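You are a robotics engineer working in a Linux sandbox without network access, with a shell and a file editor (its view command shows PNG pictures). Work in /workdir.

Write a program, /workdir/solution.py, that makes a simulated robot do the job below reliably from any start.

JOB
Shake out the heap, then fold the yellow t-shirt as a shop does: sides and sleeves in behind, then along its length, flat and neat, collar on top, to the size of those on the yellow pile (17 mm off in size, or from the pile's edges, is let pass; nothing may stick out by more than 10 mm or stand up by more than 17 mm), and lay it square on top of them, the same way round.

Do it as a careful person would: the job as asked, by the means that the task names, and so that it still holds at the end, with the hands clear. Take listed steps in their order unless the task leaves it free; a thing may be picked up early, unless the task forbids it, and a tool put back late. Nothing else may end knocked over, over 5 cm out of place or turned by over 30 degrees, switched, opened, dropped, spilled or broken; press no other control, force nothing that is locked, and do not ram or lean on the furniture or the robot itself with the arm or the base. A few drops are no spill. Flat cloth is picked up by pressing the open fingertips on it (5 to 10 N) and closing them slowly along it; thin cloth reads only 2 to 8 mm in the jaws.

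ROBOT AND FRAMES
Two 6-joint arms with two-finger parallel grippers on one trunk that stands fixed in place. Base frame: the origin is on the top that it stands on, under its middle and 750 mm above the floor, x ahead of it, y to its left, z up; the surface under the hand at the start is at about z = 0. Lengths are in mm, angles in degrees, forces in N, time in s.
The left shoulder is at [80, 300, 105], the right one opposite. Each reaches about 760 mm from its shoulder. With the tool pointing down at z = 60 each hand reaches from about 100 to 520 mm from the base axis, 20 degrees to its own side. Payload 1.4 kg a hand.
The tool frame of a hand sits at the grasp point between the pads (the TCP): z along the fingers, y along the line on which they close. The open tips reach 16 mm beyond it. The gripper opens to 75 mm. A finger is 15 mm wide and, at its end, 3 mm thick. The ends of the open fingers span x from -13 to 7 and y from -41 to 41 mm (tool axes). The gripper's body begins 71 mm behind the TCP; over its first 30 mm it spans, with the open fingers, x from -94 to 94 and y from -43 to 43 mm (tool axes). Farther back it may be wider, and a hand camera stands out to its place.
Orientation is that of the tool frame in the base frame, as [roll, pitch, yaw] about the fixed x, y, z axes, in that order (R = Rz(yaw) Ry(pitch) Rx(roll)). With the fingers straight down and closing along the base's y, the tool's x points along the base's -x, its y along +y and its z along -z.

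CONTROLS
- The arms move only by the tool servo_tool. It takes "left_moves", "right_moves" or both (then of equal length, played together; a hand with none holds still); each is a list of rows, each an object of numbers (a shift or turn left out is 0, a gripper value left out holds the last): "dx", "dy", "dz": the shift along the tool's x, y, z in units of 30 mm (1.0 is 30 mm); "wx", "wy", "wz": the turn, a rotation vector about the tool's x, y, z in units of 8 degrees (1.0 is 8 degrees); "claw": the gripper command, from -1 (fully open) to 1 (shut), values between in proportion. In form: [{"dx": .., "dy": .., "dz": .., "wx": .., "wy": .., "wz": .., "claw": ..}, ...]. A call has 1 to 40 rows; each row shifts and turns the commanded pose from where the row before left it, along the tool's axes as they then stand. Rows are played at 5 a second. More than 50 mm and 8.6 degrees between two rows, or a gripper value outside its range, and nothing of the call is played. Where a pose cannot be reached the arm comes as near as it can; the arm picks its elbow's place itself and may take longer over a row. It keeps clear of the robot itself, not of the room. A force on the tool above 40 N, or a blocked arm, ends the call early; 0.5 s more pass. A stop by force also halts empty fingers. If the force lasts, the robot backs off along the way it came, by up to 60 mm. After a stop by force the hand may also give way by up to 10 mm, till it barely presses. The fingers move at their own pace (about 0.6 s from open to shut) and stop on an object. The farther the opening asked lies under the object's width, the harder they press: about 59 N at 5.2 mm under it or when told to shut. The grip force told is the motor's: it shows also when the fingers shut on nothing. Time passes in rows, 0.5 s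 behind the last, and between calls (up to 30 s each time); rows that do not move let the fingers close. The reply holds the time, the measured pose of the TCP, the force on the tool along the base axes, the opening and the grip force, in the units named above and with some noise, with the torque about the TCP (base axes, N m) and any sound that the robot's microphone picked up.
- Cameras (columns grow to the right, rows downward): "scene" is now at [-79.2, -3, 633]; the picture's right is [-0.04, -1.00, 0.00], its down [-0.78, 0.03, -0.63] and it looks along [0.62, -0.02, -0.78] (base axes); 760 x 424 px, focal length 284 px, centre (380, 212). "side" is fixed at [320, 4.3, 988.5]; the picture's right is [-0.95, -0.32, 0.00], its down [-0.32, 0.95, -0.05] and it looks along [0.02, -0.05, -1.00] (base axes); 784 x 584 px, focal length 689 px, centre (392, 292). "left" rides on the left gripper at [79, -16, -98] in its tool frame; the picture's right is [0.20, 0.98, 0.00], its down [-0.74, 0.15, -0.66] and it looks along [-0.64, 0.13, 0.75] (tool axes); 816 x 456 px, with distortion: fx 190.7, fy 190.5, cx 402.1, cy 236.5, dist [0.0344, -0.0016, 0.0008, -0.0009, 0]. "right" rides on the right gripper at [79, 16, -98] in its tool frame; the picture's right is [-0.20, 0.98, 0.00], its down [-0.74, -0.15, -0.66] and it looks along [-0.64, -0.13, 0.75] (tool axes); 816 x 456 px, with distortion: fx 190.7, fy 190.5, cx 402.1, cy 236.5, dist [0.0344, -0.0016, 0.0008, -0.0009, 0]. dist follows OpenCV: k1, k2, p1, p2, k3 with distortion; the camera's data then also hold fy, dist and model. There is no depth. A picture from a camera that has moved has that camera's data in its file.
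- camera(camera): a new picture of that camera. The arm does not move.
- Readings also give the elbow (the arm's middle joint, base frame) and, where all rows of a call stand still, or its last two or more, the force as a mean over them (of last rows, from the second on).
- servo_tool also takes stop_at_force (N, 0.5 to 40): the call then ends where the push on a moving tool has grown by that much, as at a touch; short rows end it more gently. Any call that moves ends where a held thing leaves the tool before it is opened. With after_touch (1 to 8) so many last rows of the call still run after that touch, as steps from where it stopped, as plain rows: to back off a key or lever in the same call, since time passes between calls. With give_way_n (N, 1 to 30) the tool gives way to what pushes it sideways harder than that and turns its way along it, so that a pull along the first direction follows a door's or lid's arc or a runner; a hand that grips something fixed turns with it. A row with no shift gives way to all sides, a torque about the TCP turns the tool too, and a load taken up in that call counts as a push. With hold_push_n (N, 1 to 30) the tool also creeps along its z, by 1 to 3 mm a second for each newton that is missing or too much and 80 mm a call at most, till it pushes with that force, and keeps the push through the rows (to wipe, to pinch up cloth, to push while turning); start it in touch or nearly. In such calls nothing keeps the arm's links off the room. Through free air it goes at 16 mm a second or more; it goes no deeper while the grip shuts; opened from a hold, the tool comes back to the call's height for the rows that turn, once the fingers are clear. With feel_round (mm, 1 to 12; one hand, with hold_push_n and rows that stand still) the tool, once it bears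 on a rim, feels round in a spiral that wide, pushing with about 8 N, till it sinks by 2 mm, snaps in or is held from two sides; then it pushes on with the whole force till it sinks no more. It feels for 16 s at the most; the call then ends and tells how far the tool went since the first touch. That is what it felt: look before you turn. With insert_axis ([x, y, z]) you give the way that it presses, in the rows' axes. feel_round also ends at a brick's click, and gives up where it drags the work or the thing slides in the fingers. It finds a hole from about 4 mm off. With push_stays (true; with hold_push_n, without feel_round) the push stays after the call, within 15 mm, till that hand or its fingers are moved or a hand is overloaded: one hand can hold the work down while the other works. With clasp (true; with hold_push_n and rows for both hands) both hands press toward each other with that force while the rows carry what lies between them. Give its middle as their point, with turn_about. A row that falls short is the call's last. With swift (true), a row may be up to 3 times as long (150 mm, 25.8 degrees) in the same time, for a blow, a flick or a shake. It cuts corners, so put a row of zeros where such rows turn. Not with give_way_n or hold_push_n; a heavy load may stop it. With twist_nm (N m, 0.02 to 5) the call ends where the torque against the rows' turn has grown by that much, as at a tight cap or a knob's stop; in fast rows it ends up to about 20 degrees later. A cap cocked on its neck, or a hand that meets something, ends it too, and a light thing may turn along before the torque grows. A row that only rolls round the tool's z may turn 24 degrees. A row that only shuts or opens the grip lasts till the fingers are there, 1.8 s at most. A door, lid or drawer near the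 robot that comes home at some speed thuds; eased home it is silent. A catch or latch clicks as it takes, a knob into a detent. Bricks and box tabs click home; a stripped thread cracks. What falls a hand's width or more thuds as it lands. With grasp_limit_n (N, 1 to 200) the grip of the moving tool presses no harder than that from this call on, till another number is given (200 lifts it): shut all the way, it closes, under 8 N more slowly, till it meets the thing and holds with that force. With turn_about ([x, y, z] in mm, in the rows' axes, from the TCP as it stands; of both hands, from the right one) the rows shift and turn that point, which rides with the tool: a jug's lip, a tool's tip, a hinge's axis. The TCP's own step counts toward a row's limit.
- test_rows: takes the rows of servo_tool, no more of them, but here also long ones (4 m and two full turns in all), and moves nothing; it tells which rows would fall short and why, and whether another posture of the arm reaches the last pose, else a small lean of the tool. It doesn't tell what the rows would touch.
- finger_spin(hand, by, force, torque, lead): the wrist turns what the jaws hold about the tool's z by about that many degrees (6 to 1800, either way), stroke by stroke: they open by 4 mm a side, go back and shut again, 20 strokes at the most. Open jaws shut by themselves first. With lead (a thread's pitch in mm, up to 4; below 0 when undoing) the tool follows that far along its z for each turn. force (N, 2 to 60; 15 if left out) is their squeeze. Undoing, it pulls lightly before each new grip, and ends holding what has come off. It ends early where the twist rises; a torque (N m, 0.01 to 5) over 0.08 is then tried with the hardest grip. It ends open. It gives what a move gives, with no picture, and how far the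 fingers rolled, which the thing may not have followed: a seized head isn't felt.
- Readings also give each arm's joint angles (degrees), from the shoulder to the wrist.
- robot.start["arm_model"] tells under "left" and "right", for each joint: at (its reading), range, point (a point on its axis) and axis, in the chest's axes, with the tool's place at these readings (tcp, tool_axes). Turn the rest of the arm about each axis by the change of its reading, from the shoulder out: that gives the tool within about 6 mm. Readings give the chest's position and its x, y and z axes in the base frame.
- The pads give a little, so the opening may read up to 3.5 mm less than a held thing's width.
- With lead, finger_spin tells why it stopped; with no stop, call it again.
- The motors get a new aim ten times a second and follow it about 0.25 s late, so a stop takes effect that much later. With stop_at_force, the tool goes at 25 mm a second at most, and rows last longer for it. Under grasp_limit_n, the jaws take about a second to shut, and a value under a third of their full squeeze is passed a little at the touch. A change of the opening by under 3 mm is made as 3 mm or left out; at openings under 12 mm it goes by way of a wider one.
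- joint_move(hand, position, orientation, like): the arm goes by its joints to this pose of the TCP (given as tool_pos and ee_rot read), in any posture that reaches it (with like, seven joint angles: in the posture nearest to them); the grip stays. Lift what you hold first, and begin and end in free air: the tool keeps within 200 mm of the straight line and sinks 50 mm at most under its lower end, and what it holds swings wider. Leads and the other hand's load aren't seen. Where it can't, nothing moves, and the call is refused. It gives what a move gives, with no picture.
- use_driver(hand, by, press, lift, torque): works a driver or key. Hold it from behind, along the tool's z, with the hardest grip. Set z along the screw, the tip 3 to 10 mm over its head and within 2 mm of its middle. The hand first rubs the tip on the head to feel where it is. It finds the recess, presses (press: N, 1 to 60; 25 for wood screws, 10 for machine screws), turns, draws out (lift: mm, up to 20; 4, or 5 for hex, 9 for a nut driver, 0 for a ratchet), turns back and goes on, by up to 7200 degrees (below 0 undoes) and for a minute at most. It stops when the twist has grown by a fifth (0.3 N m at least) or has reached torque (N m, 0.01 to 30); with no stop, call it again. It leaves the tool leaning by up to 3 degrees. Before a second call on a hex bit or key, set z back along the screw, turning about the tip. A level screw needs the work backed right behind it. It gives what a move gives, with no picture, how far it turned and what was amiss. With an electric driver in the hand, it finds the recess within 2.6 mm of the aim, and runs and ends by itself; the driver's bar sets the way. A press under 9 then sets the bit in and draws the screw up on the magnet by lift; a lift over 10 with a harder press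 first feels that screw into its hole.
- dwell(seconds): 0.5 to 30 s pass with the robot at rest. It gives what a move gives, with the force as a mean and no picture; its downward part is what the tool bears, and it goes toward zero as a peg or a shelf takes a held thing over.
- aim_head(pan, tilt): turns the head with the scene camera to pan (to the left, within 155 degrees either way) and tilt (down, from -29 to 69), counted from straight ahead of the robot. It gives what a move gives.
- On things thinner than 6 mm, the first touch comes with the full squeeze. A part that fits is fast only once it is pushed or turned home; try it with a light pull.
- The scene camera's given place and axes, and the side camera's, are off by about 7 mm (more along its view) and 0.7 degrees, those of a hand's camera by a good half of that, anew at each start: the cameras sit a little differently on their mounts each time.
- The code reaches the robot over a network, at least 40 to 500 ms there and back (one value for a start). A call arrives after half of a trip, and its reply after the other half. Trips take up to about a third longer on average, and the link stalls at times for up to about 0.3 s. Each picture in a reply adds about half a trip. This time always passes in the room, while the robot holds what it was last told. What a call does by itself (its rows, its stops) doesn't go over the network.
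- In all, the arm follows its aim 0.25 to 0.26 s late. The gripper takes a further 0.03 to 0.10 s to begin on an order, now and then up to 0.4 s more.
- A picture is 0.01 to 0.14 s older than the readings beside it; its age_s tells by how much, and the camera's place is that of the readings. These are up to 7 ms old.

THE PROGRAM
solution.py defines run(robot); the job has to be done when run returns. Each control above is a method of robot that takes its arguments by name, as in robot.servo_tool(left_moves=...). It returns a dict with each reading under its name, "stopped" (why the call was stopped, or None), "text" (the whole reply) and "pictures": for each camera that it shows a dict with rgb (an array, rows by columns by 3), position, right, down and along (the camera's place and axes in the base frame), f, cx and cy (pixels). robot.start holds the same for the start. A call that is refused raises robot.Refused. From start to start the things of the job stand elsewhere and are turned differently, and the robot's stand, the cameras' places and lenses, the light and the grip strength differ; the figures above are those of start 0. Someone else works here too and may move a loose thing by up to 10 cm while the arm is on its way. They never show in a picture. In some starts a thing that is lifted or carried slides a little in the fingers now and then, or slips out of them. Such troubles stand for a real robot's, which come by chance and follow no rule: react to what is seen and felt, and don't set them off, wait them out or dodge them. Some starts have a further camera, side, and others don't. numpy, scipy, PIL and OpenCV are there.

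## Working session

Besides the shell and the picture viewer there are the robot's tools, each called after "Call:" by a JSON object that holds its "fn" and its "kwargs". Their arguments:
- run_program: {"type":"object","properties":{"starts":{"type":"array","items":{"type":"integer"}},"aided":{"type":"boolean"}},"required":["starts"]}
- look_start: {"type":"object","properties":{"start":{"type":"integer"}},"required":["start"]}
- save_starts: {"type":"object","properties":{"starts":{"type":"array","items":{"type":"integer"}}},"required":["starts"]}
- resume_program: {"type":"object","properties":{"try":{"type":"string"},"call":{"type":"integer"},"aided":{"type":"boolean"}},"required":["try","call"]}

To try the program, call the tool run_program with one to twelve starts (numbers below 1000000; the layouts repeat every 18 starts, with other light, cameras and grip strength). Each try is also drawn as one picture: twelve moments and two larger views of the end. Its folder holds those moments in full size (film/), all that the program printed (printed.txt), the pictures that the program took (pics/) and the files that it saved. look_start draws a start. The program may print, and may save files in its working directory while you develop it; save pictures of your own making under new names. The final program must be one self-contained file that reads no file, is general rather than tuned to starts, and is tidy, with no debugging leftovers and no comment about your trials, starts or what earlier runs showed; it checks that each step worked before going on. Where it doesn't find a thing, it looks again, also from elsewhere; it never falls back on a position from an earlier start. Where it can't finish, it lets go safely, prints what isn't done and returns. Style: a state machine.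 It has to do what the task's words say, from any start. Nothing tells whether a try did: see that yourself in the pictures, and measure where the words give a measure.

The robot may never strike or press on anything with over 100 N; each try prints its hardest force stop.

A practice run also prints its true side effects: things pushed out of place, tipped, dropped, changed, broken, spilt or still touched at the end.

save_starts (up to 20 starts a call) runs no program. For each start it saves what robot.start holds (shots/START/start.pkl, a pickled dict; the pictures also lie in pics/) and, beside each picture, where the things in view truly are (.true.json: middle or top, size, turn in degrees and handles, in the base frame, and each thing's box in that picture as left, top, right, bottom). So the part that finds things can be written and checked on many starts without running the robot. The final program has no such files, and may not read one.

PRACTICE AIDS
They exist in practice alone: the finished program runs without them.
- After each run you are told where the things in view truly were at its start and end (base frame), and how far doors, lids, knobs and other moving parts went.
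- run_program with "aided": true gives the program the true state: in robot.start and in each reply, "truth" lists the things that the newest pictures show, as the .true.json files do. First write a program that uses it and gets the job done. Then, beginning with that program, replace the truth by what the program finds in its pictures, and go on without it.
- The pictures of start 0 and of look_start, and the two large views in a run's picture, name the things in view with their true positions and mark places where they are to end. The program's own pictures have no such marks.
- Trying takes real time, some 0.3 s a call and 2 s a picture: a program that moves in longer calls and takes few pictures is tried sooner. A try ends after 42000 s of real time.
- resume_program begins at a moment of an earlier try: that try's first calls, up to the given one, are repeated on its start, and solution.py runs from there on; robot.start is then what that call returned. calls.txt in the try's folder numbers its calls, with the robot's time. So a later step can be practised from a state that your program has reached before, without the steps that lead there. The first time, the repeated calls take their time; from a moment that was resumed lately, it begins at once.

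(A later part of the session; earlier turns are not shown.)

```bash
cd /workdir && wc -l src/*.py && cat src/e_job.py | sed -n 1,420p
```

```text
  141 src/a_arm.py
  262 src/b_motion.py
  292 src/c_vision.py
  384 src/d_skills.py
  563 src/e_job.py
 1642 total


# ------------------------------------------------------------------ the job

PARKED, BESIDE = (310.0, -395.0), (392.0, -215.0)
ROUNDED_EDGES = (8.0, 6.0)
FOLD_ALLOWANCE, TAPER, CUFF = 7.5, 0.04, 310.0
# Ways to take a corner of the hem, the best first: how far from the hem, the play of the hand's heading, its swing.
CORNER_STANCES = ((0, 20.0, 5), (0, 30.0, 2), (0, 28.0, -3), (20, 25.0, 0), (25, 30.0, -8), (58, 30.0, -12))
# Ways to take the hem of the strip: the hands' twist toward each other, and their forward swing.
HEM_STANCES = ((108, 6.0), (100, 0.0), (100, -10.0))
SCOOP_PITCH, SCOOP_GAP, SCOOP_START, SCOOP_END = 32.0, 64.0, -14.0, 28.0
MOST_REGRIPS, MOST_TROUBLES = 18, 40
LAST_START, TIME_LIMIT = 2400.0, 3200.0
STEPS = ("shaking the heap out", "folding the sides in", "folding the shirt along its length",
         "laying it square on the pile")


class Spoilt(Trouble):
    """The shirt does not lie as a state needs it; it has to be shaken out anew."""


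class Job(Skills):
    """The state machine. A state looks, checks what it finds, acts, and returns the next state."""

    def __init__(self, robot):
        super().__init__(robot)
        self.holder, self.holds_end, self.turned, self.regrips = "left", False, False, 0
        self.half_span, self.drape, self.spreads = 0.0, None, 0
        self.bench = self.hem = self.shirt = self.lean = self.chest = None
        self.sides_open = []
        self.bare = self.on_pile = None
        self.steps_done = 0

    def survey(self):
        """Finds the table's edges, and a frame to fold in, turned no more than it takes to have both cuffs on the table."""
        self.edges = table_edges([self.look(pan, 52) for pan in (45, 0, -45)])
        self.arms.walls = [edge for edge in self.edges if abs(wrap(bearing(edge[0]) - 150)) < 90]
        benches = [Frame((390 + abs(turn), -turn), turn).moved(-390, 0) for turn in (0, -5, 5, -10, 10, -15, 15)]
        self.bench = min(benches, key=lambda bench: max(*self.overhang(bench.place([[400, 235], [400, -235]])), 0))
        return self.park_tray

    def park_tray(self):
        """Slides the tray out of the room that the spread shirt needs."""
        found = self.find_pile()[1]
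        self.pile_size = np.array([found.length, found.width]) + ROUNDED_EDGES
        if self.bench.local(self.pile.box(*self.pile_size / 2 + TRAY_MARGIN))[:, 1].max() > -250:
            self.bring_tray(self.bench.moved(*PARKED), 12)
        return self.grab_heap

    # Shaking out

    def find_heap(self):
        for aside in (15, -25, 55):
            try:
                return lying(self.look_at_shirt(54, aside), BASE, (80, 640), (-480, 640), (55.0,), 4.0).core()
            except Trouble:
                continue
        raise Trouble("the heap is not seen")

    def grab(self, hand, place, heights):
        """Shuts a hand on cloth from above, lower each time till it holds some."""
        arms = self.arms
        for z in heights:
            arms.move([Leg({hand: Goal(gap=OPEN_GAP)}), Leg({hand: arms.goal(hand, at(place, z + 70))}),
                       Leg({hand: arms.goal(hand, at(place, z))}, pace=30), Leg({hand: Goal(gap=15.0)}, rows=3),
                       Leg({hand: Goal(gap=0.0)})])
            if arms.opening(hand) > TWO_LAYERS:
                return
        raise Trouble("the fingers got no hold of the shirt")

    def grab_heap(self):
        arms = self.arms
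        arms.move([self.rest(high=True)])
        place = self.find_heap()
        hand = "left" if place[1] > -130 else "right"
        arms.move([Leg({hand: arms.goal(hand, at(place, 230.0))}), Leg({hand: Goal(gap=OPEN_GAP)})])
        place = place + lying(self.picture(hand), Frame(place), (-190, 190), (-190, 190), (55.0,), 4.0).core()
        self.grab(hand, place, (76.0, 40.0, 4.0))
        self.holder, self.holds_end, self.regrips = hand, False, 0
        return self.hang

    def dangling(self, hands, u, v, z):
        """A leg for the holder, at v on its own side, and for the other hand next to it."""
        places = {hand: (v, z) if hand == self.holder else (v - 130, max(z - 80, 50)) for hand in hands}
        return Leg({hand: self.arms.goal(hand, BASE.point(u, SIDE[self.holder] * v, z))
                    for hand, (v, z) in places.items()})

    def take_lowest(self, hands, keep):
        """Trails the lowest tip of the hanging shirt on the table, and has the hand that is not the holder take it."""
        side, taker = SIDE[self.holder], OTHER[self.holder]
        length = np.clip(self.arms.tcp(self.holder)[2] - self.look_at_hanging(hands).extent(1)[0], 200, 525)
        keep = keep and length > (390 if len(hands) == 1 else 225)
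        start, end = np.array([250.0, -80.0 if len(hands) == 1 else -10.0]), np.array([425.0, 210.0])
        inward = self.on_table(end * [1, side], 70) * [1, side] - end
        start, end = start + inward * [0.1, 1.2], end + inward
        legs = [self.dangling(hands, *start + share * (end - start), max(length + z, 60))
                for share, z in ((0.0, 25), (0.62, -65), (1.0, -200))]
        letting_go = [hand for hand in hands if hand == taker or not keep]
        if not keep:
            legs.append(self.dangling(hands, *end - [15, 10], 70))
        if letting_go:
            legs += self.release(letting_go, 45) + [self.rest(letting_go)]
        self.arms.move(legs)
        self.take(lambda scene: self.tip_spot(taker, lying(scene, BASE, (120, 480), (-220, 220)), (-1, -0.7 * side)))
        self.holder, self.holds_end = taker, True
        return self.stretch if keep else self.hang

    def hang(self):
        """Hangs the shirt from one hand and shakes it. What hangs lowest is a corner of the hem or a cuff."""
        hands, other = [self.holder], OTHER[self.holder]
        self.count_regrip()
        self.arms.move([Leg(self.shifted(hands, 60 * UP)),
                        Leg({**self.dangling(hands, 330, 40, 220).goals, **self.rest([other]).goals}),
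                        self.dangling(hands, 330, 20, 550)])
        self.shake(hands)
        return self.take_lowest(hands, self.holds_end)

    def stretch(self):
        """Pulls the shirt taut between the hands and shakes it."""
        lift = Leg({hand: Goal(by=np.array([0, SIDE[hand] * 25 * (self.arms.pos[OTHER[hand]][2] > 40), 70]))
                    for hand in HANDS if self.arms.pos[hand][2] < 40})
        self.arms.move([lift, self.abreast(380, 130, 240), self.abreast(400, 130, 490)])
        self.half_span = self.tauten(255)
        self.shake(HANDS)
        self.drape = self.look_at_hanging(HANDS)
        return self.choose_regrip

    def count_regrip(self):
        self.regrips += 1
        if self.regrips > MOST_REGRIPS:
            raise Spoilt("the shirt does not come open")

    def choose_regrip(self):
        """Where a whole edge hangs below, both hands take its corners; else one hand takes the lowest tip."""
        drape = self.drape
        self.count_regrip()
        self.turned, self.spreads = False, 0
        if drape.depth > 175 + 3.5 * abs(drape.tilt) and 225 < drape.breadth < 335 and drape.overhang < 45:
            return self.lay_lower_edge
        apex = drape.tip((0, -1), 10.0)[0]
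        if drape.depth < 300 and abs(apex) > 40:
            self.holder = "right" if apex > 0 else "left"
        return self.untwist if drape.area < 34000 else self.trade

    def untwist(self):
        """One hand lets go of a shirt that is wound round itself."""
        self.arms.move([Leg({OTHER[self.holder]: Goal(gap=45.0)}, rows=3)])
        return self.hang

    def trade(self):
        """The holder keeps its grip, and the other hand gives up its own for the lowest tip."""
        self.arms.move([self.dangling(HANDS, 350, 65, 520)])
        self.shake(HANDS)
        return self.take_lowest(HANDS, True)

    def lay_lower_edge(self):
        """Levels the lower edge of the hanging shirt and trails it onto the table, so that it points to the robot."""
        drape = self.drape
        half, rise = (self.half_span - 14) * direction(-np.clip(drape.tilt, -30, 30))
        v, depth = np.clip(-drape.middle, -50, 50), min(0.8 * drape.depth + 82, 420)
        for near in (232, 256, 280, 304):
            way_down = [self.abreast(u, half, depth + z, v, rise)
                        for u, z in ((near + 20, 75), (near, 28), (near + 100, -18), (450, -55), (455, -125))]
            if self.arms.plan(way_down[:3])[2] < 0.4:
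                break
        log('=   lay from', near)
        self.arms.move(way_down[:2] + [Leg({}, rows=3)] + way_down[2:] + [self.abreast(445, min(half, 165), 58, v)]
                       + self.release(HANDS, 40, 80) + [self.rest()])
        self.hem = Frame((320, 0))
        return self.take_hem

    def turn_over(self):
        """Sets the hem down and swings it round, so far that each hand can take the other's corner."""
        def holding(u, v, z, turn):
            frame = Frame((u, v), turn)
            return Leg({hand: Goal(frame.point(0, SIDE[hand] * 138, z), facing(frame, hand, 80 - 25 * SIDE[hand], 0))
                        for hand in HANDS})

        way_down = ((370, 110, 450, -30), (285, 200, 420, -55), (300, 120, 190, -55), (320, 25, 28, -55))
        swing = [Leg({"left": Goal(BASE.point(u, v, 28), facing(BASE, "left", twist, 0))})
                 for u, v, twist in ((470, -30, 130), (452, -165, 150))]
        self.arms.move([holding(*step) for step in way_down] + self.smooth_off(-75, ["right"])
                       + [self.rest(["right"])])
        self.arms.move(swing + self.smooth_off(-110, ["left"]) + [self.rest()])
        self.hem, self.turned = Frame((330, -110), 66), True
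        return self.take_hem

    def hem_corners(self, scene):
        """The spots on the near edge of the cloth, just inside its corners, at which the fingers close across it."""
        shape = lying(scene, self.hem, (-130, 130), (-250, 250))
        left, right = (shape.tip((-1.7, side)) for side in (1, -1))
        turn = bearing(left - right) - 90
        if np.linalg.norm(left - right) < 200 or abs(turn) > 40:
            raise Spoilt("the hem does not lie open")
        frame = self.hem.moved(*(left + right) / 2, turn)
        shape = lying(scene, frame, (-90, 90), (-260, 260))
        wishes = {}
        for hand in HANDS:
            side = SIDE[hand]
            v = shape.edge(1, side, 10, 36)[0]
            u = shape.edge(0, -1, *sorted([v - 30 * side, v - 6 * side]))[0]
            wishes[hand] = (u + 5, v - 13 * side, -90 * side)
        self.half_span = (wishes["left"][1] - wishes["right"][1]) / 2
        return self.spots(frame, wishes, 34.0)

    def take_hem(self):
        """Shakes the shirt by its near edge, and tells whether that is the hem, with the print toward the robot."""
        self.take(self.hem_corners)
        log('=   hem half', I(self.half_span))
        if not 126 < self.half_span < 151:
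            return self.stretch
        half = self.half_span = max(self.half_span + 4, 140)
        self.arms.move([Leg(self.shifted(HANDS, 70 * UP)), self.along_hem(BASE, 380, half - 8, 240, 45),
                        self.along_hem(BASE, 420, half, 490, 82)])
        self.shake(HANDS)
        self.drape = self.look_at_hanging(HANDS)
        depths, print_depth = self.drape.depths(), self.drape.print_depth()
        whole = np.median(depths) > (350 if print_depth is None else 332) and min(depths) > 230
        if not whole or (print_depth is not None and print_depth < 180):
            return self.choose_regrip
        return self.turn_over if print_depth is None and not self.turned else self.spread

    def spread(self):
        """Draws the shirt out over the table's edge, so that it lies face down with its hem toward the robot."""
        bench, half = self.bench, self.half_span
        dip = [self.along_hem(bench, u, half, z, lean)
               for u, z, lean in ((350, 450, 80), (460, 330, 70), (575, 215, 55), (590, 460, 80))]
        draw = [self.along_hem(bench, 590, half, 440, 78, rows=3), self.along_hem(bench, 244, half, 118, 20, 62),
                self.along_hem(bench, 128, half - 2, 24, 20, 48, pace=30)]
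        self.arms.move(dip + draw + self.release(HANDS, 24, 70) + [self.rest()])
        self.hem, self.spreads = bench.moved(122, 0), self.spreads + 1
        return self.check_spread

    def check_spread(self):
        """The shirt has to lie face down, open and square to the robot, with both sleeves out."""
        shirt = Spread(self.look_at_shirt(), self.hem)
        reach = min(SIDE[hand] * shirt.shape.tip((0, SIDE[hand]))[1] for hand in HANDS) - shirt.half
        log('=   spread', I([shirt.length, shirt.half, *[SIDE[hand] * shirt.shape.tip((0, SIDE[hand]))[1] for hand in HANDS], shirt.frame.heading]), I(shirt.frame.origin))
        self.turned = shirt.shape.print_area < 1500
        if self.turned and shirt.half > 142 and reach > 12 and abs(wrap(shirt.frame.heading - self.bench.heading)) < 7:
            self.shirt, self.sides_open, self.steps_done = shirt.frame, list(HANDS), 1
            return self.fold_side
        if self.spreads > 2:
            raise Spoilt("the shirt does not lie flat")
        return self.take_hem

    # Folding

    def cuff_and_corner(self, scene):
        """The spots on the side that is to be turned in next: at the top of its cuff, and at its corner of the hem.

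        The hands lean so that their outer fingers, which get under the edge, are the lower ones."""
        at_cuff, shirt = self.sides_open[0], self.shirt
        at_hem, side = OTHER[at_cuff], SIDE[at_cuff]
        shape = lying(scene, shirt, (-40, 500), (-290, 290))
        border = shape.border(1, side, 220, 420)
        border = border[self.overhang(shirt.place(border)) < -12]
        if not len(border):
            raise Spoilt("the sleeve does not lie on the table")
        top = border[np.argmax(border @ [0.6, side]), 0]
        u, v = border[np.argmin(abs(border[:, 0] - top + 14))]
        log('=   cuff', I([u, v]))

        def option(farther, play, swing):
            near = max(22.0, 150 - shirt.place([0, 150 * side])[0]) + farther
            corner = shape.edge(1, side, near - 12, near + 18)[0]
            swings = {at_cuff: 2 * direction(shirt.heading - 90 * side),
                      at_hem: -swing * radial(at_hem, shirt.place([near, corner]))}
            return self.spots(shirt, {at_cuff: (u, v - 8 * side, 0.0), at_hem: (near, corner - 6 * side, 0.0)},
                              30.0, play, swings)

        return self.roomiest(option(*stance) for stance in CORNER_STANCES)

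    def shoulder_excess(self, side):
        """How far the shoulder of a side that is turned in lies outside the pile's width."""
        view = self.look_at_shirt()
        grid = raster((CUFF - 15, CUFF + 75), (0.0, 170.0), 2.0) * [1, side]
        reach = (side * grid[..., 1] * view.shows(view.cloth, raised(self.shirt.place(grid), 8.0))).max(1)
        log('=   side', side, I(reach[::5]))
        return np.percentile(reach, 80) - self.pile_size[1] / 2 - 3

    def fold_side(self):
        """Turns one side in, by its cuff and its corner of the hem together, and draws its shoulder in."""
        at_cuff, ends = self.sides_open[0], {}
        side = SIDE[at_cuff]
        outward = side * direction(self.shirt.heading + 90)
        for hand, spot in self.take(self.cuff_and_corner).items():
            u, v = self.shirt.local(spot.xy)
            flap = side * v - (self.pile_size[1] / 2 + FOLD_ALLOWANCE + TAPER * (u - CUFF))
            place = self.shirt.place([u + 2 * TAPER * flap - 4 * (hand != at_cuff), v - 2 * side * flap])
            ends[hand] = at(place + self.offset[hand], 28.0), spot.att + at(18 * outward, 0.0)
        self.arms.move(self.arcs(ends, 0.92))
        self.check_grip(HANDS)
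        for _ in range(2):
            excess = self.shoulder_excess(side)
            if excess <= 3:
                break
            self.arms.move([Leg(self.shifted([at_cuff], at(-1.7 * min(excess, 16) * outward, 0.0)), pace=20)])
        self.arms.move(self.smooth_off(bearing(-outward)) + [self.rest()])
        self.sides_open.pop(0)
        return self.fold_side if self.sides_open else self.fold_length

    def inside_edges(self, shape, low, high, inset, most_lean):
        """The places across a shape, so far inside its side edges, for two hands that face each other; sets their lean."""
        across = {hand: side * max(side * shape.edge(1, side, low, high)[0] - inset, 60) for hand, side in SIDE.items()}
        apart = across["left"] - across["right"] + min(self.offset["left"][1] - self.offset["right"][1], 0)
        self.lean = np.clip(30 + 0.7 * (68 - apart / 2), 26, most_lean)
        return {hand: v + SIDE[hand] * max(55 - apart / 2, 0) for hand, v in across.items()}

    def hem_ends(self, scene):
        """The spots on the hem of the strip, in the middle of the sides that are turned in on it."""
        strip = Spread(scene, self.shirt, 8.0)
        log('=   strip', I([strip.length, strip.half, strip.frame.heading]), I(strip.frame.origin), [I([strip.shape.edge(1, side, u, u + 50)[0] for side in (1, -1)]) for u in (10, 110, 210, 320)])
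        width = self.pile_size[1]
        if abs(2 * strip.half + 10 - width) > 25 or strip.shape.width(CUFF, CUFF + 50) > width + 26:
            raise Spoilt("the sides are not folded in as they should be")
        self.shirt, self.chest, self.steps_done = strip.frame, strip.shape.width(245, 295), 2
        heading, places = strip.frame.heading, {}
        for hand, v in self.inside_edges(strip.shape, 14, 50, 20.0, 42.0).items():
            places[hand] = strip.frame.place([strip.shape.edge(0, -1, *sorted([v - 24 * SIDE[hand], v]))[0] + 10, v])

        def option(twist, forward):
            atts = {hand: attitude(heading - twist * side, self.lean + 2) + attitude(0.0, forward, heading)
                    for hand, side in SIDE.items()}
            return {hand: Spot(places[hand], atts[hand], 38.0, (4.0, 10.0)) for hand in HANDS}

        return self.roomiest(option(*stance) for stance in HEM_STANCES)

    def shoulder_corner(self, hand, frame, guess):
        """Where the shoulder end and the side edge of the strip lie, as a hand that is over them sees it."""
        side = SIDE[hand]
        shape = lying(self.picture(hand), frame, (guess - 130, guess + 100), sorted([10 * side, 160 * side]),
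                      (7.0 + self.level[hand],))
        v = shape.edge(1, side, guess - 110, guess - 60)[0]
        return np.array([shape.edge(0, 1, *sorted([v - 45 * side, v - 15 * side]))[0], v])

    def fold_length(self):
        """Lays the hem, with the sides that are turned in on it, on the shoulders, and creases the side edges."""
        spots, arms = self.take(self.hem_ends, FOUR_LAYERS), self.arms
        frames = {hand: Frame(self.shirt.origin + self.offset[hand], self.shirt.heading) for hand in HANDS}
        across = {hand: frames[hand].local(arms.tcp(hand))[1] + 3 * SIDE[hand] for hand in HANDS}
        atts = {hand: facing(self.shirt, hand, 97, 0, self.lean) for hand in HANDS}
        end, skew, shift, wider = 350.0, 0.0, 0.0, 0.0

        def carried(u, z, atts=atts):
            places = {hand: (u + side * skew, across[hand] + shift + side * wider) for hand, side in SIDE.items()}
            return Leg({hand: Goal(frames[hand].point(*places[hand], z + self.level[hand]), atts[hand])
                        for hand in HANDS}, pace=35)

        legs = [carried(16, 60, {hand: spots[hand].att for hand in HANDS}), carried(28, 140), carried(42, 212),
                carried(130, 208), carried(200, 165), carried(247, 120)]
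        for way_on in (((-52, 100), (-24, 72)), ((0, 46),)):
            arms.move(legs)
            self.check_grip(HANDS)
            self.side()
            corners = np.array([self.shoulder_corner(hand, frames[hand], end) for hand in HANDS])
            log('=   corners', I(corners), 'across', I(list(across.values())))
            end, shift = np.clip(corners[:, 0].mean() - 15, 280, 400), np.clip(corners[:, 1].mean(), -22, 22)
            skew = np.clip(0.3 * (corners[0, 0] - corners[1, 0]), -7, 7)
            wider = np.clip((corners[0, 1] - corners[1, 1] - self.chest) / 2 - 2, 0, 6)
            legs = [carried(end + u, z) for u, z in way_on]
        arms.move(legs + self.smooth_off(self.shirt.heading))
        creases = {hand: frames[hand].place([(end - u, across[hand] + shift + side * (wider + 10 + TAPER * u))
                                             for u in (45, 22, 115, 92)]) for hand, side in SIDE.items()}
        self.pat(creases, dict(arms.att), 6.0)
        self.shirt = self.shirt.moved(end - 80, 0, 180)
        return self.flatten

    def flatten(self):
        """Pats the folded shirt flat, from its middle to its open end."""
        frame = self.shirt = Folded(self.look_at_shirt(), self.shirt, (4.0, 16.0)).frame
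        rows = [[frame.place([u, side * v]) for v in (-45, 45)] for u, side in ((35, 1), (-8, -1), (-50, 1), (-90, -1))]
        self.pat_flat(np.concatenate(rows), frame.heading + 200, 9.0)
        return self.check_folded

    def check_folded(self):
        """The folded shirt has to be of the pile's size, with straight sides."""
        folded = Folded(self.look_at_shirt(), self.shirt, (4.0, 16.0))
        misfit = np.array([folded.length, folded.width]) + ROUNDED_EDGES - self.pile_size
        bulge = max(folded.shape.bulge(1, side, -75, 75) for side in (1, -1))
        log('=   bundle', I([folded.length, folded.width, folded.frame.heading]), I(folded.frame.origin), 'misfit', I(misfit), 'bulge', I(bulge))
        if (abs(misfit) > [28, 22]).any() or bulge > 11:
            raise Spoilt("the folded shirt is not neat or not of the pile's size")
        self.shirt, self.steps_done = folded.frame, 3
        return self.fetch_tray

    # Stacking

    def fetch_tray(self):
        """Slides the tray next to the folded shirt, where both hands reach the pile."""
        self.find_pile()
        edge = self.shirt.box(*self.pile_size / 2)[:, 1].min()
        self.bring_tray(Frame((BESIDE[0], min(BESIDE[1], edge - 12 - TRAY_MARGIN - self.pile_size[1] / 2))), 7)
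        return self.sight_pile

    def feel_pile(self, hand, bare):
        """Sets a hand's shut fingertips on the bare pile, where the head sees them; keeps that hand's offset there."""
        arms, side, grid = self.arms, SIDE[hand], raster((-70.0, 105.0), (-82.0, 82.0), 1.0)
        place, points = self.pile.place([10, 52 * side]), raised(self.pile.place(grid), PILE_TOP)
        att = arms.leaned_clear(hand, at(place, PILE_TOP + 50), pitched(self.pile, hand, 30, 4), radial(hand, place))
        spots = {hand: Spot(place, att, 0.0, floor=PILE_TOP, scoop=np.zeros(3))}
        for _ in range(3):
            arms.move([self.over(spots, HOVER + 45, False, free=True)])
            self.press(spots)
            view, corner = self.picture("scene"), arms.tcp(hand) + arms.frame(hand) @ [6, 0, TIP]
            arms.move([Leg(self.shifted(spots, 70 * UP))])
            finger = pieces(view.sample(view.light, points) < 0.48 * bare.sample(bare.light, points), 60)
            if not finger:
                raise Trouble("the fingertips are not seen on the pile")
            offset = corner[:2] - self.pile.place(Shape(finger[0], grid).tip((-1, -0.4 * side), 2.0))
            log('=   felt', hand, I(offset), I(self.level[hand]))
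            hidden = np.linalg.norm(offset) > 38
            before, self.offset[hand] = self.offset[hand], np.zeros(2) if hidden else offset
            if np.linalg.norm(self.offset[hand] - before) < 17:
                break
        arms.move([self.rest(spots)])

    def sight_pile(self):
        """Looks at the bare pile from above, and has each hand learn where it reads the pile's top."""
```

```bash
cd /workdir && sed -n 420,570p src/e_job.py
```

```text
        """Looks at the bare pile from above, and has each hand learn where it reads the pile's top."""
        scene, on_table = self.find_pile()[0], (self.offset, self.level)
        self.bare = Folded(self.look_from_above(), self.pile, (PILE_TOP - 13,))
        self.offset, self.level = dict.fromkeys(HANDS, np.zeros(2)), dict.fromkeys(HANDS, 0.0)
        for hand in HANDS[::-1]:
            self.feel_pile(hand, scene)
        self.on_pile, (self.offset, self.level) = (self.offset, self.level), on_table
        return self.stack

    def fold_ends(self, scene):
        """The spots from which one finger scoops the fold up against the other, which comes down behind it."""
        self.shirt = Folded(scene, self.shirt, (4.0, 16.0)).frame
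        frame, spots = self.shirt.moved(0, 0, 180), {}
        shape = lying(scene, frame, (-170, 170), (-150, 150), (5.0, 14.0))
        ahead, down = direction(SCOOP_PITCH)
        scoop = at((SCOOP_END - SCOOP_START - ahead * SCOOP_GAP / 2) * direction(frame.heading),
                   -down * (SCOOP_GAP / 2 - 10))
        for hand, v in self.inside_edges(shape, -85, -45, 24.0, 32.0).items():
            nose = shape.edge(0, -1, *sorted([v - 20 * SIDE[hand], v + 5 * SIDE[hand]]))[0]
            place = frame.place([nose + SCOOP_START + ahead * SCOOP_GAP / 2 - down * TIP, v])
            spots[hand] = Spot(place, pitched(frame, hand, self.lean, SCOOP_PITCH), SCOOP_GAP, (5.0, 14.0), 0.0,
                               frame.place([nose + 10, v + 8 * SIDE[hand]]), scoop)
            log('=   fold end', I([nose, v]))
        return spots

    def stack(self):
        """Lifts the shirt by its fold, and draws it onto the pile from the collar's end, face up."""
        arms, half = self.arms, self.pile_size[0] / 2
        self.take(self.fold_ends, EIGHT_LAYERS)
        shirt = self.shirt.moved(0, 0, 180)
        across = {hand: shirt.local(arms.tcp(hand)[:2] - self.offset[hand])[1] + 3 * SIDE[hand] for hand in HANDS}
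        log('=   across', I(list(across.values())))

        def holding(frame, u, z, pitch, pace=35):
            return Leg({hand: Goal(frame.point(u, across[hand], z) + at(self.offset[hand], self.level[hand]),
                                   pitched(frame, hand, self.lean, pitch)) for hand in HANDS}, pace=pace)

        lift = [holding(shirt, *step) for step in ((-80, 55, 30, 25), (-10, 165, 30), (15, 275, 45))]
        self.offset, self.level = self.on_pile
        arms.move(lift + [holding(self.pile, -half - 20, 275, 58, 28)])
        self.check_grip(HANDS)
        self.side()
        way_down = ((-half - 15, 245, 52, 18), (-half + 30, 220, 44, 25), (-half + 88, 180, 30, 30),
                    (-half + 148, 122, 16, 30), (half - 44, 82, 12, 15))
        arms.move([holding(self.pile, *step) for step in way_down])
        self.check_grip(HANDS)
        self.side()
        arms.move(self.smooth_off(self.pile.heading, gap=48.0) + [self.rest()])
        return self.flatten_stack

    def flatten_stack(self):
        """Pats the shirt flat on the pile."""
        log('=   top', self.top())
        places = ((85, 0), (85, 55), (85, -55), (35, -45), (35, 45), (-15, 45), (-15, -45), (-65, -50), (-65, 50),
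                  (100, 55), (100, 0), (100, -55), (60, -45), (60, 45))
        self.pat_flat(self.pile.place(places), self.pile.heading + 10, PILE_TOP + 11)
        log('=   top', self.top())
        self.arms.move([self.rest(high=True)])
        return self.check_stack

    def check_stack(self):
        """Seen from above, the shirt has to lie face up, with its edges over those of the pile."""
        bare = self.bare
        shape = lying(self.look_from_above(), bare.frame, (-170, 170), (-150, 150), (PILE_TOP + 12,), 1.5)
        self.arms.move([self.rest(high=True)])
        if shape.print_area < 0.6 * bare.shape.print_area:
            raise Spoilt("the shirt does not lie face up")
        half_length, half_width = (np.array([bare.length, bare.width]) + ROUNDED_EDGES) / 2
        over = [side * shape.edge(1, side, u, u + 50)[0] - half_width for side in (1, -1) for u in (-85, 45)]
        over += [shape.edge(0, 1, v, v + 50)[0] - half_length for v in (-75, 25)] + [-shape.extent(0)[0] - half_length]
        bulge = max(shape.bulge(1, 1, -75, 75), shape.bulge(1, -1, -75, 75), shape.bulge(0, 1, -60, 60))
        log('=   stacked', 'bare', I([bare.length, bare.width]), 'print', I(shape.marks.mean(0) - bare.shape.marks.mean(0)), 'over', I(over), 'bulge', I(bulge))
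        ahead, aside = shape.marks.mean(0) - bare.shape.marks.mean(0)
        if max(over) > 14 or bulge > 10 or not -28 < ahead < 8 or abs(aside) > 24:
            raise Spoilt("the shirt does not lie square on the pile")
        self.steps_done = 4
        return self.return_tray

    def return_tray(self):
        """Slides the tray back to where it stood."""
        if self.home is not None:
            top = STACK_TOP if self.steps_done == len(STEPS) else PILE_TOP
            self.find_pile(top)
            self.bring_tray(self.home, 12, top)
            self.home = None
        return None

    # Starting over

    def clear_pile(self):
        """Lifts the shirt away from the tray or off the pile, and lets it down on the table."""
        self.arms.move([self.rest(high=True)])
        try:
            beside = lying(self.look_at_shirt(), self.pile, (-400, 400), (-400, 500), (15.0,), 4.0, 9000)
            place, heights = self.pile.place(beside.core()), (30.0, 6.0)
        except Trouble:
            place, heights = self.pile.origin, (PILE_TOP + 12, PILE_TOP + 2)
        hand = "left" if place[1] > -60 else "right"
        self.grab(hand, place, heights)
        self.arms.move([Leg({hand: self.arms.goal(hand, at(place, 300))})])
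        self.let_go()
        return self.park_tray

    # Running

    def recover(self, state, trouble, failures):
        """The state to go on from after a trouble."""
        print(f"{state.__name__}: {trouble}")
        shaking = state in (self.hang, self.stretch, self.trade, self.lay_lower_edge, self.turn_over, self.take_hem,
                            self.spread)
        holding = self.holding_hands()
        if shaking and state != self.hang and len(holding) == 1 and not isinstance(trouble, Spoilt):
            self.holder = holding[0]
            return self.untwist
        self.let_go()
        if shaking and not isinstance(trouble, Spoilt):
            return self.park_tray
        repeatable = state not in (self.fold_side, self.fold_length, self.stack) and not isinstance(trouble, Spoilt)
        if repeatable and failures % 3:
            return state
        if state in (self.survey, self.return_tray):
            return None
        self.steps_done = 0
        if self.pile is None or self.arms.reading["t"] > LAST_START:
            return self.return_tray
        on_tray = state in (self.park_tray, self.fetch_tray, self.sight_pile, self.stack, self.flatten_stack,
                            self.check_stack)
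        return self.clear_pile if on_tray else self.park_tray

    def run(self):
        state, troubles = self.survey, []
        while state is not None and len(troubles) < MOST_TROUBLES and self.arms.reading["t"] < TIME_LIMIT:
            try:
                state = self.step(state)
            except (Trouble, self.robot.Refused) as trouble:
                troubles.append(state)
                state = self.recover(state, trouble, troubles.count(state))
        if state is not None:
            self.let_go()
        undone = STEPS[self.steps_done:] + ("putting the tray back",) * (self.home is not None)
        print("not done: " + ", ".join(undone) if undone else "done: the shirt lies folded on the pile")

    def step(self, state):
        return state()
```

```bash
cd /workdir && cat src/d_skills.py
```

```text
# ------------------------------------------------------------------ skills

HOVER, RIM_LEAN, ASLANT = 30.0, 16.0, 10.0
# The least openings that fingers read when they are shut on cloth.
ONE_LAYER, TWO_LAYERS, FOUR_LAYERS, EIGHT_LAYERS = 0.1, 1.0, 2.3, 4.4
CAMERA = np.array([79.0, -16.0, -98.0])


class Spot:
    """A place to pinch, as the head's camera sees it, with the hand's attitude and opening.

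    The outline round the focus, which lies between the heights, guides the hand. A hand that scoops does not press:
    it skims the table as it shuts, and moves by so much."""

    def __init__(self, xy, att, gap, heights=(4.0,), floor=2.0, focus=None, scoop=None):
        self.xy, self.att, self.gap, self.heights, self.scoop = xy, att, gap, heights, scoop
        self.focus = xy if focus is None else focus
        x, y, z = tool_frame(att[:2], att[2])[2]
        self.touch = floor + 7 * abs(x) + (gap / 2 + 3) * abs(y) - TIP * z


def facing(frame, hand, twist, forward, inward=0.0):
    """A hand's attitude in a frame: turned toward the other hand, its fingertips swung forward and inward."""
    return np.append(turn2(frame.heading) @ [forward, -SIDE[hand] * inward], frame.heading - SIDE[hand] * twist)


def pitched(frame, hand, inward, pitch):
    """The attitude of a hand that holds an edge which runs across a frame: leaned inward, then pitched about that edge.

    Both hands also lean toward the tray's side, which gives the left one reach and lifts the right one's camera."""
    att = facing(frame, hand, 90, 0, inward + SIDE[hand] * ASLANT)
    return attitude_of(rotation(-pitch * at(direction(frame.heading + 90), 0.0)) @ tool_frame(att[:2], att[2]))


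class Skills:
    """Looking, pinching, shaking, laying down and sliding the tray."""

    def __init__(self, robot):
        self.robot, self.arms = robot, Arms(robot)
        self.head = None
        self.edges = []
        self.pile = self.pile_size = self.home = None
        self.rim_twist = 0.0
        # What a hand's readings have to be more than the true place, sideways and upward.
        self.offset, self.level = {hand: np.zeros(2) for hand in HANDS}, {hand: 0.0 for hand in HANDS}

    # Looking

    def picture(self, camera):
        picture, arms = self.robot.camera(camera=camera)["pictures"][camera], self.arms
        if camera not in HANDS:
            return View(picture)
        return HandView(picture, arms.tcp(camera), arms.frame(camera), arms.opening(camera))

    def look(self, pan, tilt):
        if self.head != (round(pan), tilt):
            self.head = (round(pan), tilt)
            self.arms.reading = self.robot.aim_head(pan=self.head[0], tilt=tilt)
        return self.picture("scene")

    def look_at_shirt(self, tilt=57, aside=0):
        view = self.look(aside, tilt)
        corners = self.pile.box(*self.pile_size / 2 + 12)
        view.ignore(np.concatenate([raised(corners, 0.0), raised(corners, PILE_TOP)]))
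        return view

    def look_at_hanging(self, hands):
        middle = np.mean([self.arms.tcp(hand) for hand in hands], 0)
        return hanging(self.look_at_shirt(45), Frame(middle), (-240.0, 240.0), middle[2])

    def match(self, hand, view, scene, spot):
        """Matches the cloth round a spot in the hand's picture to the head's, and keeps the offset between them."""
        step, reach = 1.5, 24
        wide = raster(*[(-(40 + reach) * step, (40.5 + reach) * step)] * 2, step)
        near, shifts = wide[reach:-reach, reach:-reach], wide[40:-40, 40:-40]
        weight, seen, expected = np.exp(-(near ** 2).sum(-1) / (2 * 33.0 ** 2)), 1.0, 1.0
        for z in spot.heights:
            points = raised(spot.focus + self.offset[hand] + near, z + self.level[hand])
            weight *= view.covers(points)
            seen = np.minimum(seen, view.plainness(points))
            expected = np.minimum(expected, scene.plainness(raised(spot.focus + wide, z)))
        seen = seen * weight / max(weight.sum(), 1.0)
        score = cv2.matchTemplate(expected.astype(np.float32), seen.astype(np.float32), cv2.TM_CCORR)
        best = np.unravel_index(np.argmax(score - 0.05 * (shifts ** 2).sum(-1) / 20.0 ** 2), score.shape)
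        if score[best] < 0.6 or abs(shifts[best]).max() > (reach - 1) * step:
            raise Trouble("the cloth is no longer where it was seen")
        self.offset[hand] = self.offset[hand] - shifts[best]
        return np.linalg.norm(shifts[best])

    def temper_offsets(self):
        """Offsets change from place to place; of those found last, only a moderate part is kept."""
        self.offset = {hand: np.clip(offset, -18, 18) for hand, offset in self.offset.items()}
        self.level = {hand: np.clip(level, -10, 10) for hand, level in self.level.items()}

    def match_all(self, views, scene, spots):
        return max([self.match(hand, views[hand], scene, spot) for hand, spot in spots.items()])

    # Handling cloth

    def rest(self, hands=HANDS, high=False):
        x, z = (270.0, 400.0) if high else (330.0, 230.0)
        return Leg({hand: self.arms.goal(hand, np.array([x, SIDE[hand] * 320, z])) for hand in hands}, free=True)

    def shifted(self, hands, by, gap=None):
        return {hand: Goal(by=by, gap=gap) for hand in hands}

    def abreast(self, u, half, z, v=0.0, rise=0.0):
        """A leg for both hands to the two sides of a place, the left one raised by as much as the right is lowered."""
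        return Leg({hand: self.arms.goal(hand, BASE.point(u, v + side * half, z + side * rise))
                    for hand, side in SIDE.items()})

    def along_hem(self, frame, u, half, z, lean, twist=90.0, **pace):
        """A leg for hands that hold the hem flat between their pads."""
        return Leg({hand: Goal(frame.point(u, side * half, z), facing(frame, hand, twist, lean))
                    for hand, side in SIDE.items()}, **pace)

    def overhang(self, xy):
        """How far places lie beyond the table's edge."""
        return np.max([xy @ normal - offset for normal, offset in self.edges], 0)

    def on_table(self, xy, margin):
        """The nearest place that lies so far inside the table's edges."""
        for normal, offset in self.edges:
            xy = xy - max(xy @ normal - offset + margin, 0) * normal
        return xy

    def above(self, hand, spot, height):
        """The place that a hand reads when its fingertips are so high over a spot."""
        return at(spot.xy + self.offset[hand], spot.touch + self.level[hand] + height)

    def over(self, spots, height, firm=True, **pace):
        return Leg({hand: Goal(self.above(hand, spot, height), spot.att, spot.gap, firm)
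                    for hand, spot in spots.items()}, **pace)

    def press(self, spots):
        """Presses the open fingertips down till they bear, and keeps the level at which they do."""
        arms = self.arms
        give = {hand: np.linalg.norm(spot.xy - shoulder(hand)[:2]) / 22 - 2 if spot.scoop is None else 8.0
                for hand, spot in spots.items()}
        legs = [self.over(spots, 15.0, pace=22)]
        for _ in range(4):
            down = {hand: Goal(self.above(hand, spot, -give[hand]), firm=True) for hand, spot in spots.items()}
            arms.move(legs + [Leg(down, pace=8)])
            self.level.update({hand: arms.tcp(hand)[2] - spot.touch for hand, spot in spots.items()})
            if all(arms.tcp(hand)[2] - arms.pos[hand][2] > 2 + 0.4 * give[hand] for hand in spots):
                return give
            legs = []
        raise Trouble("the fingertips do not meet the table")

    def hover(self, spots):
        """Brings the hands over their spots; returns the pictures of their cameras."""
        self.arms.move([self.over(spots, HOVER + 45, False, free=True), self.over(spots, HOVER)])
        return {hand: self.picture(hand) for hand in spots}

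    def pinch(self, spots, scene):
        """Sets the open fingertips on their spots, undoes the slide that the soft arm makes in pressing, and shuts them."""
        arms, views = self.arms, self.hover(spots)
        self.match_all(views, scene, spots)
        give = self.press(spots)
        if self.match_all(views, scene, spots) > 4.6:
            arms.move([Leg({hand: Goal(at(arms.pos[hand], arms.tcp(hand)[2] + 12), firm=True) for hand in spots})])
            give = self.press(spots)
        settle, shut = {}, {}
        for hand, spot in spots.items():
            sink, scoop = (give[hand], np.zeros(3)) if spot.scoop is None else (0.0, spot.scoop)
            settle[hand] = Goal(by=(arms.pos[hand] - arms.tcp(hand)) * [1, 1, -1] - sink * UP, firm=True)
            shut[hand] = Goal(by=scoop, gap=15.0, firm=True)
        arms.move([Leg(settle, pace=8), Leg(shut, pace=5), Leg({hand: Goal(gap=0.0, firm=True) for hand in spots})])

    def take(self, find_spots, least=TWO_LAYERS):
        """Looks, pinches the spots that find_spots gives for the picture, and tries anew if the fingers hold too little."""
        self.temper_offsets()
        for tries_left in (2, 1, 0):
            scene = self.look_at_shirt()
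            spots = find_spots(scene)
            try:
                self.pinch(spots, scene)
                self.check_grip(spots, least if tries_left else ONE_LAYER)
                return spots
            except Trouble as trouble:
                log('=   retry', trouble)
                if not isinstance(trouble, Blocked):
                    self.offset.update({hand: np.zeros(2) for hand in spots})
                self.let_go(spots)
                if not tries_left:
                    raise

    def spots(self, frame, wishes, gap, play=45.0, swings=None):
        """The spots for hands that are to pinch at (u, v, heading) of a frame, their fingertips swung by so much."""
        places = {hand: frame.place(wish[:2]) for hand, wish in wishes.items()}
        swings = swings or dict.fromkeys(wishes, (0.0, 0.0))
        atts = self.arms.stance({hand: (places[hand] + self.offset[hand], frame.heading + wish[2], swings[hand])
                                 for hand, wish in wishes.items()}, play)
        return {hand: Spot(places[hand], atts[hand], gap) for hand in wishes}

    def roomiest(self, options):
        """Of some sets of spots, the first onto which the arms have a clear way down, or else the least crowded."""
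        tried = []
        for spots in options:
            way_down = [self.over(spots, HOVER + 45, False), self.over(spots, HOVER), self.over(spots, -22.0)]
            tried.append((self.arms.plan(way_down)[2], spots))
            if tried[-1][0] < 0.7:
                break
        log('=   crowding', [round(t[0], 1) for t in tried])
        return min(tried, key=lambda option: option[0])[1]

    def tip_spot(self, hand, shape, way):
        """The spot at which the fingers straddle the tip of the cloth that points farthest in a direction."""
        tip = shape.tip(way)
        inward = shape.inward(tip)
        straight = bearing(radial(hand, tip))
        heading = straight + np.clip(wrap(2 * (bearing(inward) - straight)) / 2, -45, 45)
        return self.spots(BASE, {hand: (*(tip + 18 * inward), heading)}, 42.0)

    def arcs(self, ends, bow):
        """The legs that turn pinched edges over, each on a bow from where it lies to its end, a place and attitude."""
        def on_bow(hand, angle):
            start, (end, att), share = at(self.arms.pos[hand], TIP), ends[hand], (1 - np.cos(angle)) / 2
            height = bow * np.linalg.norm(end[:2] - start[:2]) / 2
            return Goal(start + (end - start) * share + height * np.sin(angle) * UP,
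                        self.arms.att[hand] + (att - self.arms.att[hand]) * share)

        return [Leg({hand: on_bow(hand, angle) for hand in ends}, pace=34)
                for angle in np.radians([25, 55, 90, 125, 155, 180])]

    def check_grip(self, hands, least=ONE_LAYER):
        if min(self.arms.opening(hand) for hand in hands) < least:
            raise Trouble("the fingers hold too little")

    def release(self, hands, gap=30.0, rise=65.0, away=(0.0, 0.0)):
        return [Leg({hand: Goal(gap=gap) for hand in hands}), Leg({hand: Goal(by=at(away, rise)) for hand in hands})]

    def smooth_off(self, heading, hands=HANDS, gap=22.0):
        """The legs that let go of an edge which stands in the jaws, and stroke it over in a direction."""
        way = direction(heading)
        return [Leg({hand: Goal(gap=gap / 2 + 2) for hand in hands}),
                Leg(self.shifted(hands, at(0.4 * gap * way, 0.0), gap), rows=2),
                Leg(self.shifted(hands, at(22 * way, 14.0)), pace=16), Leg(self.shifted(hands, 55 * UP))]

    def pat(self, places, atts, floor):
        """Pats cloth flat with the open fingertips, which feel for the level at the first of each hand's places."""
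        first, *others = [{hand: Spot(place, atts[hand], 44.0, floor=floor) for hand, place in zip(places, pair)}
                          for pair in zip(*places.values())]
        self.arms.move([self.over(first, 60.0, False, free=True)])
        self.press(first)
        legs = [self.over(first, 42.0, False)]
        for spots in others:
            legs += [self.over(spots, 42.0, False), self.over(spots, -7.0, False, pace=25), self.over(spots, 42.0, False)]
        self.arms.move(legs + [self.rest(places)])

    def pat_flat(self, places, heading, floor):
        self.temper_offsets()
        self.pat({"right": places}, self.arms.stance({"right": (places.mean(0), heading, (0.0, 0.0))}, 20.0), floor)

    def shake(self, hands, stroke=100.0, times=2):
        arms = self.arms
        arms.play({hand: [(arms.pos[hand] - drop * UP, arms.att[hand], 0.0) for drop in (stroke, 0.0) * times]
                   for hand in hands}, swift=True)
        self.check_grip(hands)

    def tauten(self, limit, step=20.0):
        """Parts the hands till the cloth between them pulls; returns half of its span."""
        def half(place):
            return (place("left")[1] - place("right")[1]) / 2

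        def part(by):
            self.arms.move([Leg({hand: Goal(by=(0.0, side * by, 0.0)) for hand, side in SIDE.items()})])

        while half(self.arms.pos.get) - half(self.arms.tcp) < 7 and half(self.arms.pos.get) < limit:
            part(step)
        strain = half(self.arms.pos.get) - half(self.arms.tcp)
        if strain > 13:
            part(7 - strain)
        self.check_grip(HANDS)
        return half(self.arms.tcp)

    def holding_hands(self):
        arms = self.arms
        return [hand for hand in HANDS if arms.gap[hand] == 0 and arms.opening(hand) > ONE_LAYER and arms.squeeze(hand) > 1]

    def let_go(self, hands=HANDS):
        """Lowers what is held to the free part of the table, opens the hands and withdraws them."""
        arms = self.arms
        aloft = [hand for hand in self.holding_hands() if hand in hands and arms.pos[hand][2] > 110]
        idle = [hand for hand in hands if hand not in aloft]

        def carried(z):
            shift = self.on_table(np.array([340.0, 70.0]), 150) - np.mean([arms.pos[hand][:2] for hand in aloft], 0)
            return [Leg({hand: arms.goal(hand, at(arms.pos[hand][:2] + shift, z)) for hand in aloft})]

        steps = [lambda: self.release(idle), lambda: [self.rest(idle)]] * bool(idle)
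        steps += [lambda: carried(420), lambda: carried(140), lambda: self.release(aloft, 45)[:1],
                  lambda: [self.rest(aloft)]] * bool(aloft)
        for legs in steps:
            for _ in range(2):
                try:
                    arms.move(legs(), grasp_limit_n=200)
                    break
                except (Trouble, self.robot.Refused):
                    continue
        for hand in hands:
            if arms.gap[hand] > 0 and arms.pos[hand][2] > 200:
                with contextlib.suppress(self.robot.Refused):
                    arms.realign(hand)

    # The tray

    def find_pile(self, top=PILE_TOP):
        """Finds the pile: where it was last, or else anywhere on the table."""
        self.arms.move([self.rest(high=True)])
        pans = [] if self.pile is None else [bearing(self.pile.origin + [80, 0])]
        for pan in pans + [-35, 0, 35, -70, 70]:
            view = self.look(pan, 54)
            guess = pile_guess(view, top)
            if guess is not None and view.covers(raised(guess.box(150, 125), RIM_TOP)).all():
                found = Folded(view, guess, (top - 6, RIM_TOP))
                self.pile = found.frame
                return view, found
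        raise Trouble("the yellow pile is not seen")

    def look_from_above(self):
        """A picture of the pile, for which the right hand holds its camera straight over it."""
        att = facing(self.pile, "right", -90, 30, 13)
        place = at(self.pile.origin, 390) - tool_frame(att[:2], att[2]) @ (CAMERA * [1, -1, 1])
        self.arms.move([Leg({"right": Goal(place, att, 20.0)}), Leg({}, rows=2)])
        return self.picture("right")

    def rim_goal(self, pile, z, out=0.0, gap=None):
        place = pile.point(0, -self.pile_size[1] / 2 - TRAY_MARGIN - out, z)
        att = self.arms.leaned_clear("right", at(place, max(z, 70)),
                                     facing(pile, "right", self.rim_twist, 0, RIM_LEAN), direction(pile.heading))
        return {"right": Goal(place, att, gap, z < 70)}

    def sight_rim(self):
        """Brings the right hand over the middle of the tray's right rim; returns the pile's frame as that hand reads it."""
        pile, grid = self.pile, raster((-90.0, 0.0), (-60.0, 80.0), 1.0)
        legs = [Leg(self.rim_goal(pile, 150, 10, 22.0))]
        for _ in range(3):
            self.arms.move(legs + [Leg(self.rim_goal(pile, 70, 6))])
            view, rim = self.picture("right"), pile.moved(0, -self.pile_size[1] / 2 - TRAY_MARGIN)
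            tray = pieces(view.shows(view.dark, raised(rim.place(grid), RIM_TOP)), 300)
            across = np.percentile(Shape(tray[0], grid).border(1, -1, -90, 0)[:, 1], 70) if tray else -np.inf
            if across < -55:
                break
            pile, legs = pile.moved(0, across + 2), []
            if abs(across) < 22:
                return pile
        raise Trouble("the tray's rim is not where it was seen")

    def slide_tray(self, target):
        """Takes the tray by the middle of its right rim and slides it till the pile is at the target."""
        arms, pile = self.arms, self.sight_rim()
        target = Frame(target.origin + pile.origin - self.pile.origin, target.heading)
        for _ in range(4):
            arms.move([Leg(self.rim_goal(pile, 60, 6)), Leg(self.rim_goal(pile, 25, 6), pace=9)])
            if arms.tcp("right")[2] < 32:
                break
            inward = -8 if arms.tcp("right")[2] > 38 else 6
            pile, target = pile.moved(0, inward), target.moved(0, inward)
            arms.move([Leg(self.shifted(["right"], 45 * UP))])
        else:
            raise Trouble("the fingers do not get down round the tray's rim")
        arms.move([Leg(self.rim_goal(pile, 25, 0, 0.0), rows=2)], grasp_limit_n=25)
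        self.check_grip(["right"])
        self.home = self.home or self.pile
        arms.move([Leg(self.rim_goal(target, 26), pace=18)])
        lag = (arms.pos["right"] - arms.tcp("right"))[:2]
        arms.move([Leg(self.rim_goal(Frame(target.origin + lag, target.heading), 26), pace=12)])
        arms.move([Leg(self.rim_goal(target, 26, 2, 16.0)), Leg(self.rim_goal(target, 60, 10), pace=20),
                   Leg(self.rim_goal(target, 150, 20))], grasp_limit_n=200)
        self.pile = Frame(target.origin - pile.origin + self.pile.origin, target.heading)

    def bring_tray(self, target, turn, top=PILE_TOP):
        """Slides the tray till the pile is seen near the target, and learns by how much the hand turns it too far."""
        for leeway in (1.0, 1.2, 1.5, 1.5):
            if self.pile.near(target, 20 * leeway, turn * leeway):
                return
            self.slide_tray(target)
            self.find_pile(top)
            log('=   tray', I(self.pile.origin - target.origin), I(wrap(self.pile.heading - target.heading)), 'twist', I(self.rim_twist))
            self.rim_twist = np.clip(self.rim_twist - 0.8 * wrap(self.pile.heading - target.heading), -10, 10)
        raise Trouble("the tray does not get to its place")
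```

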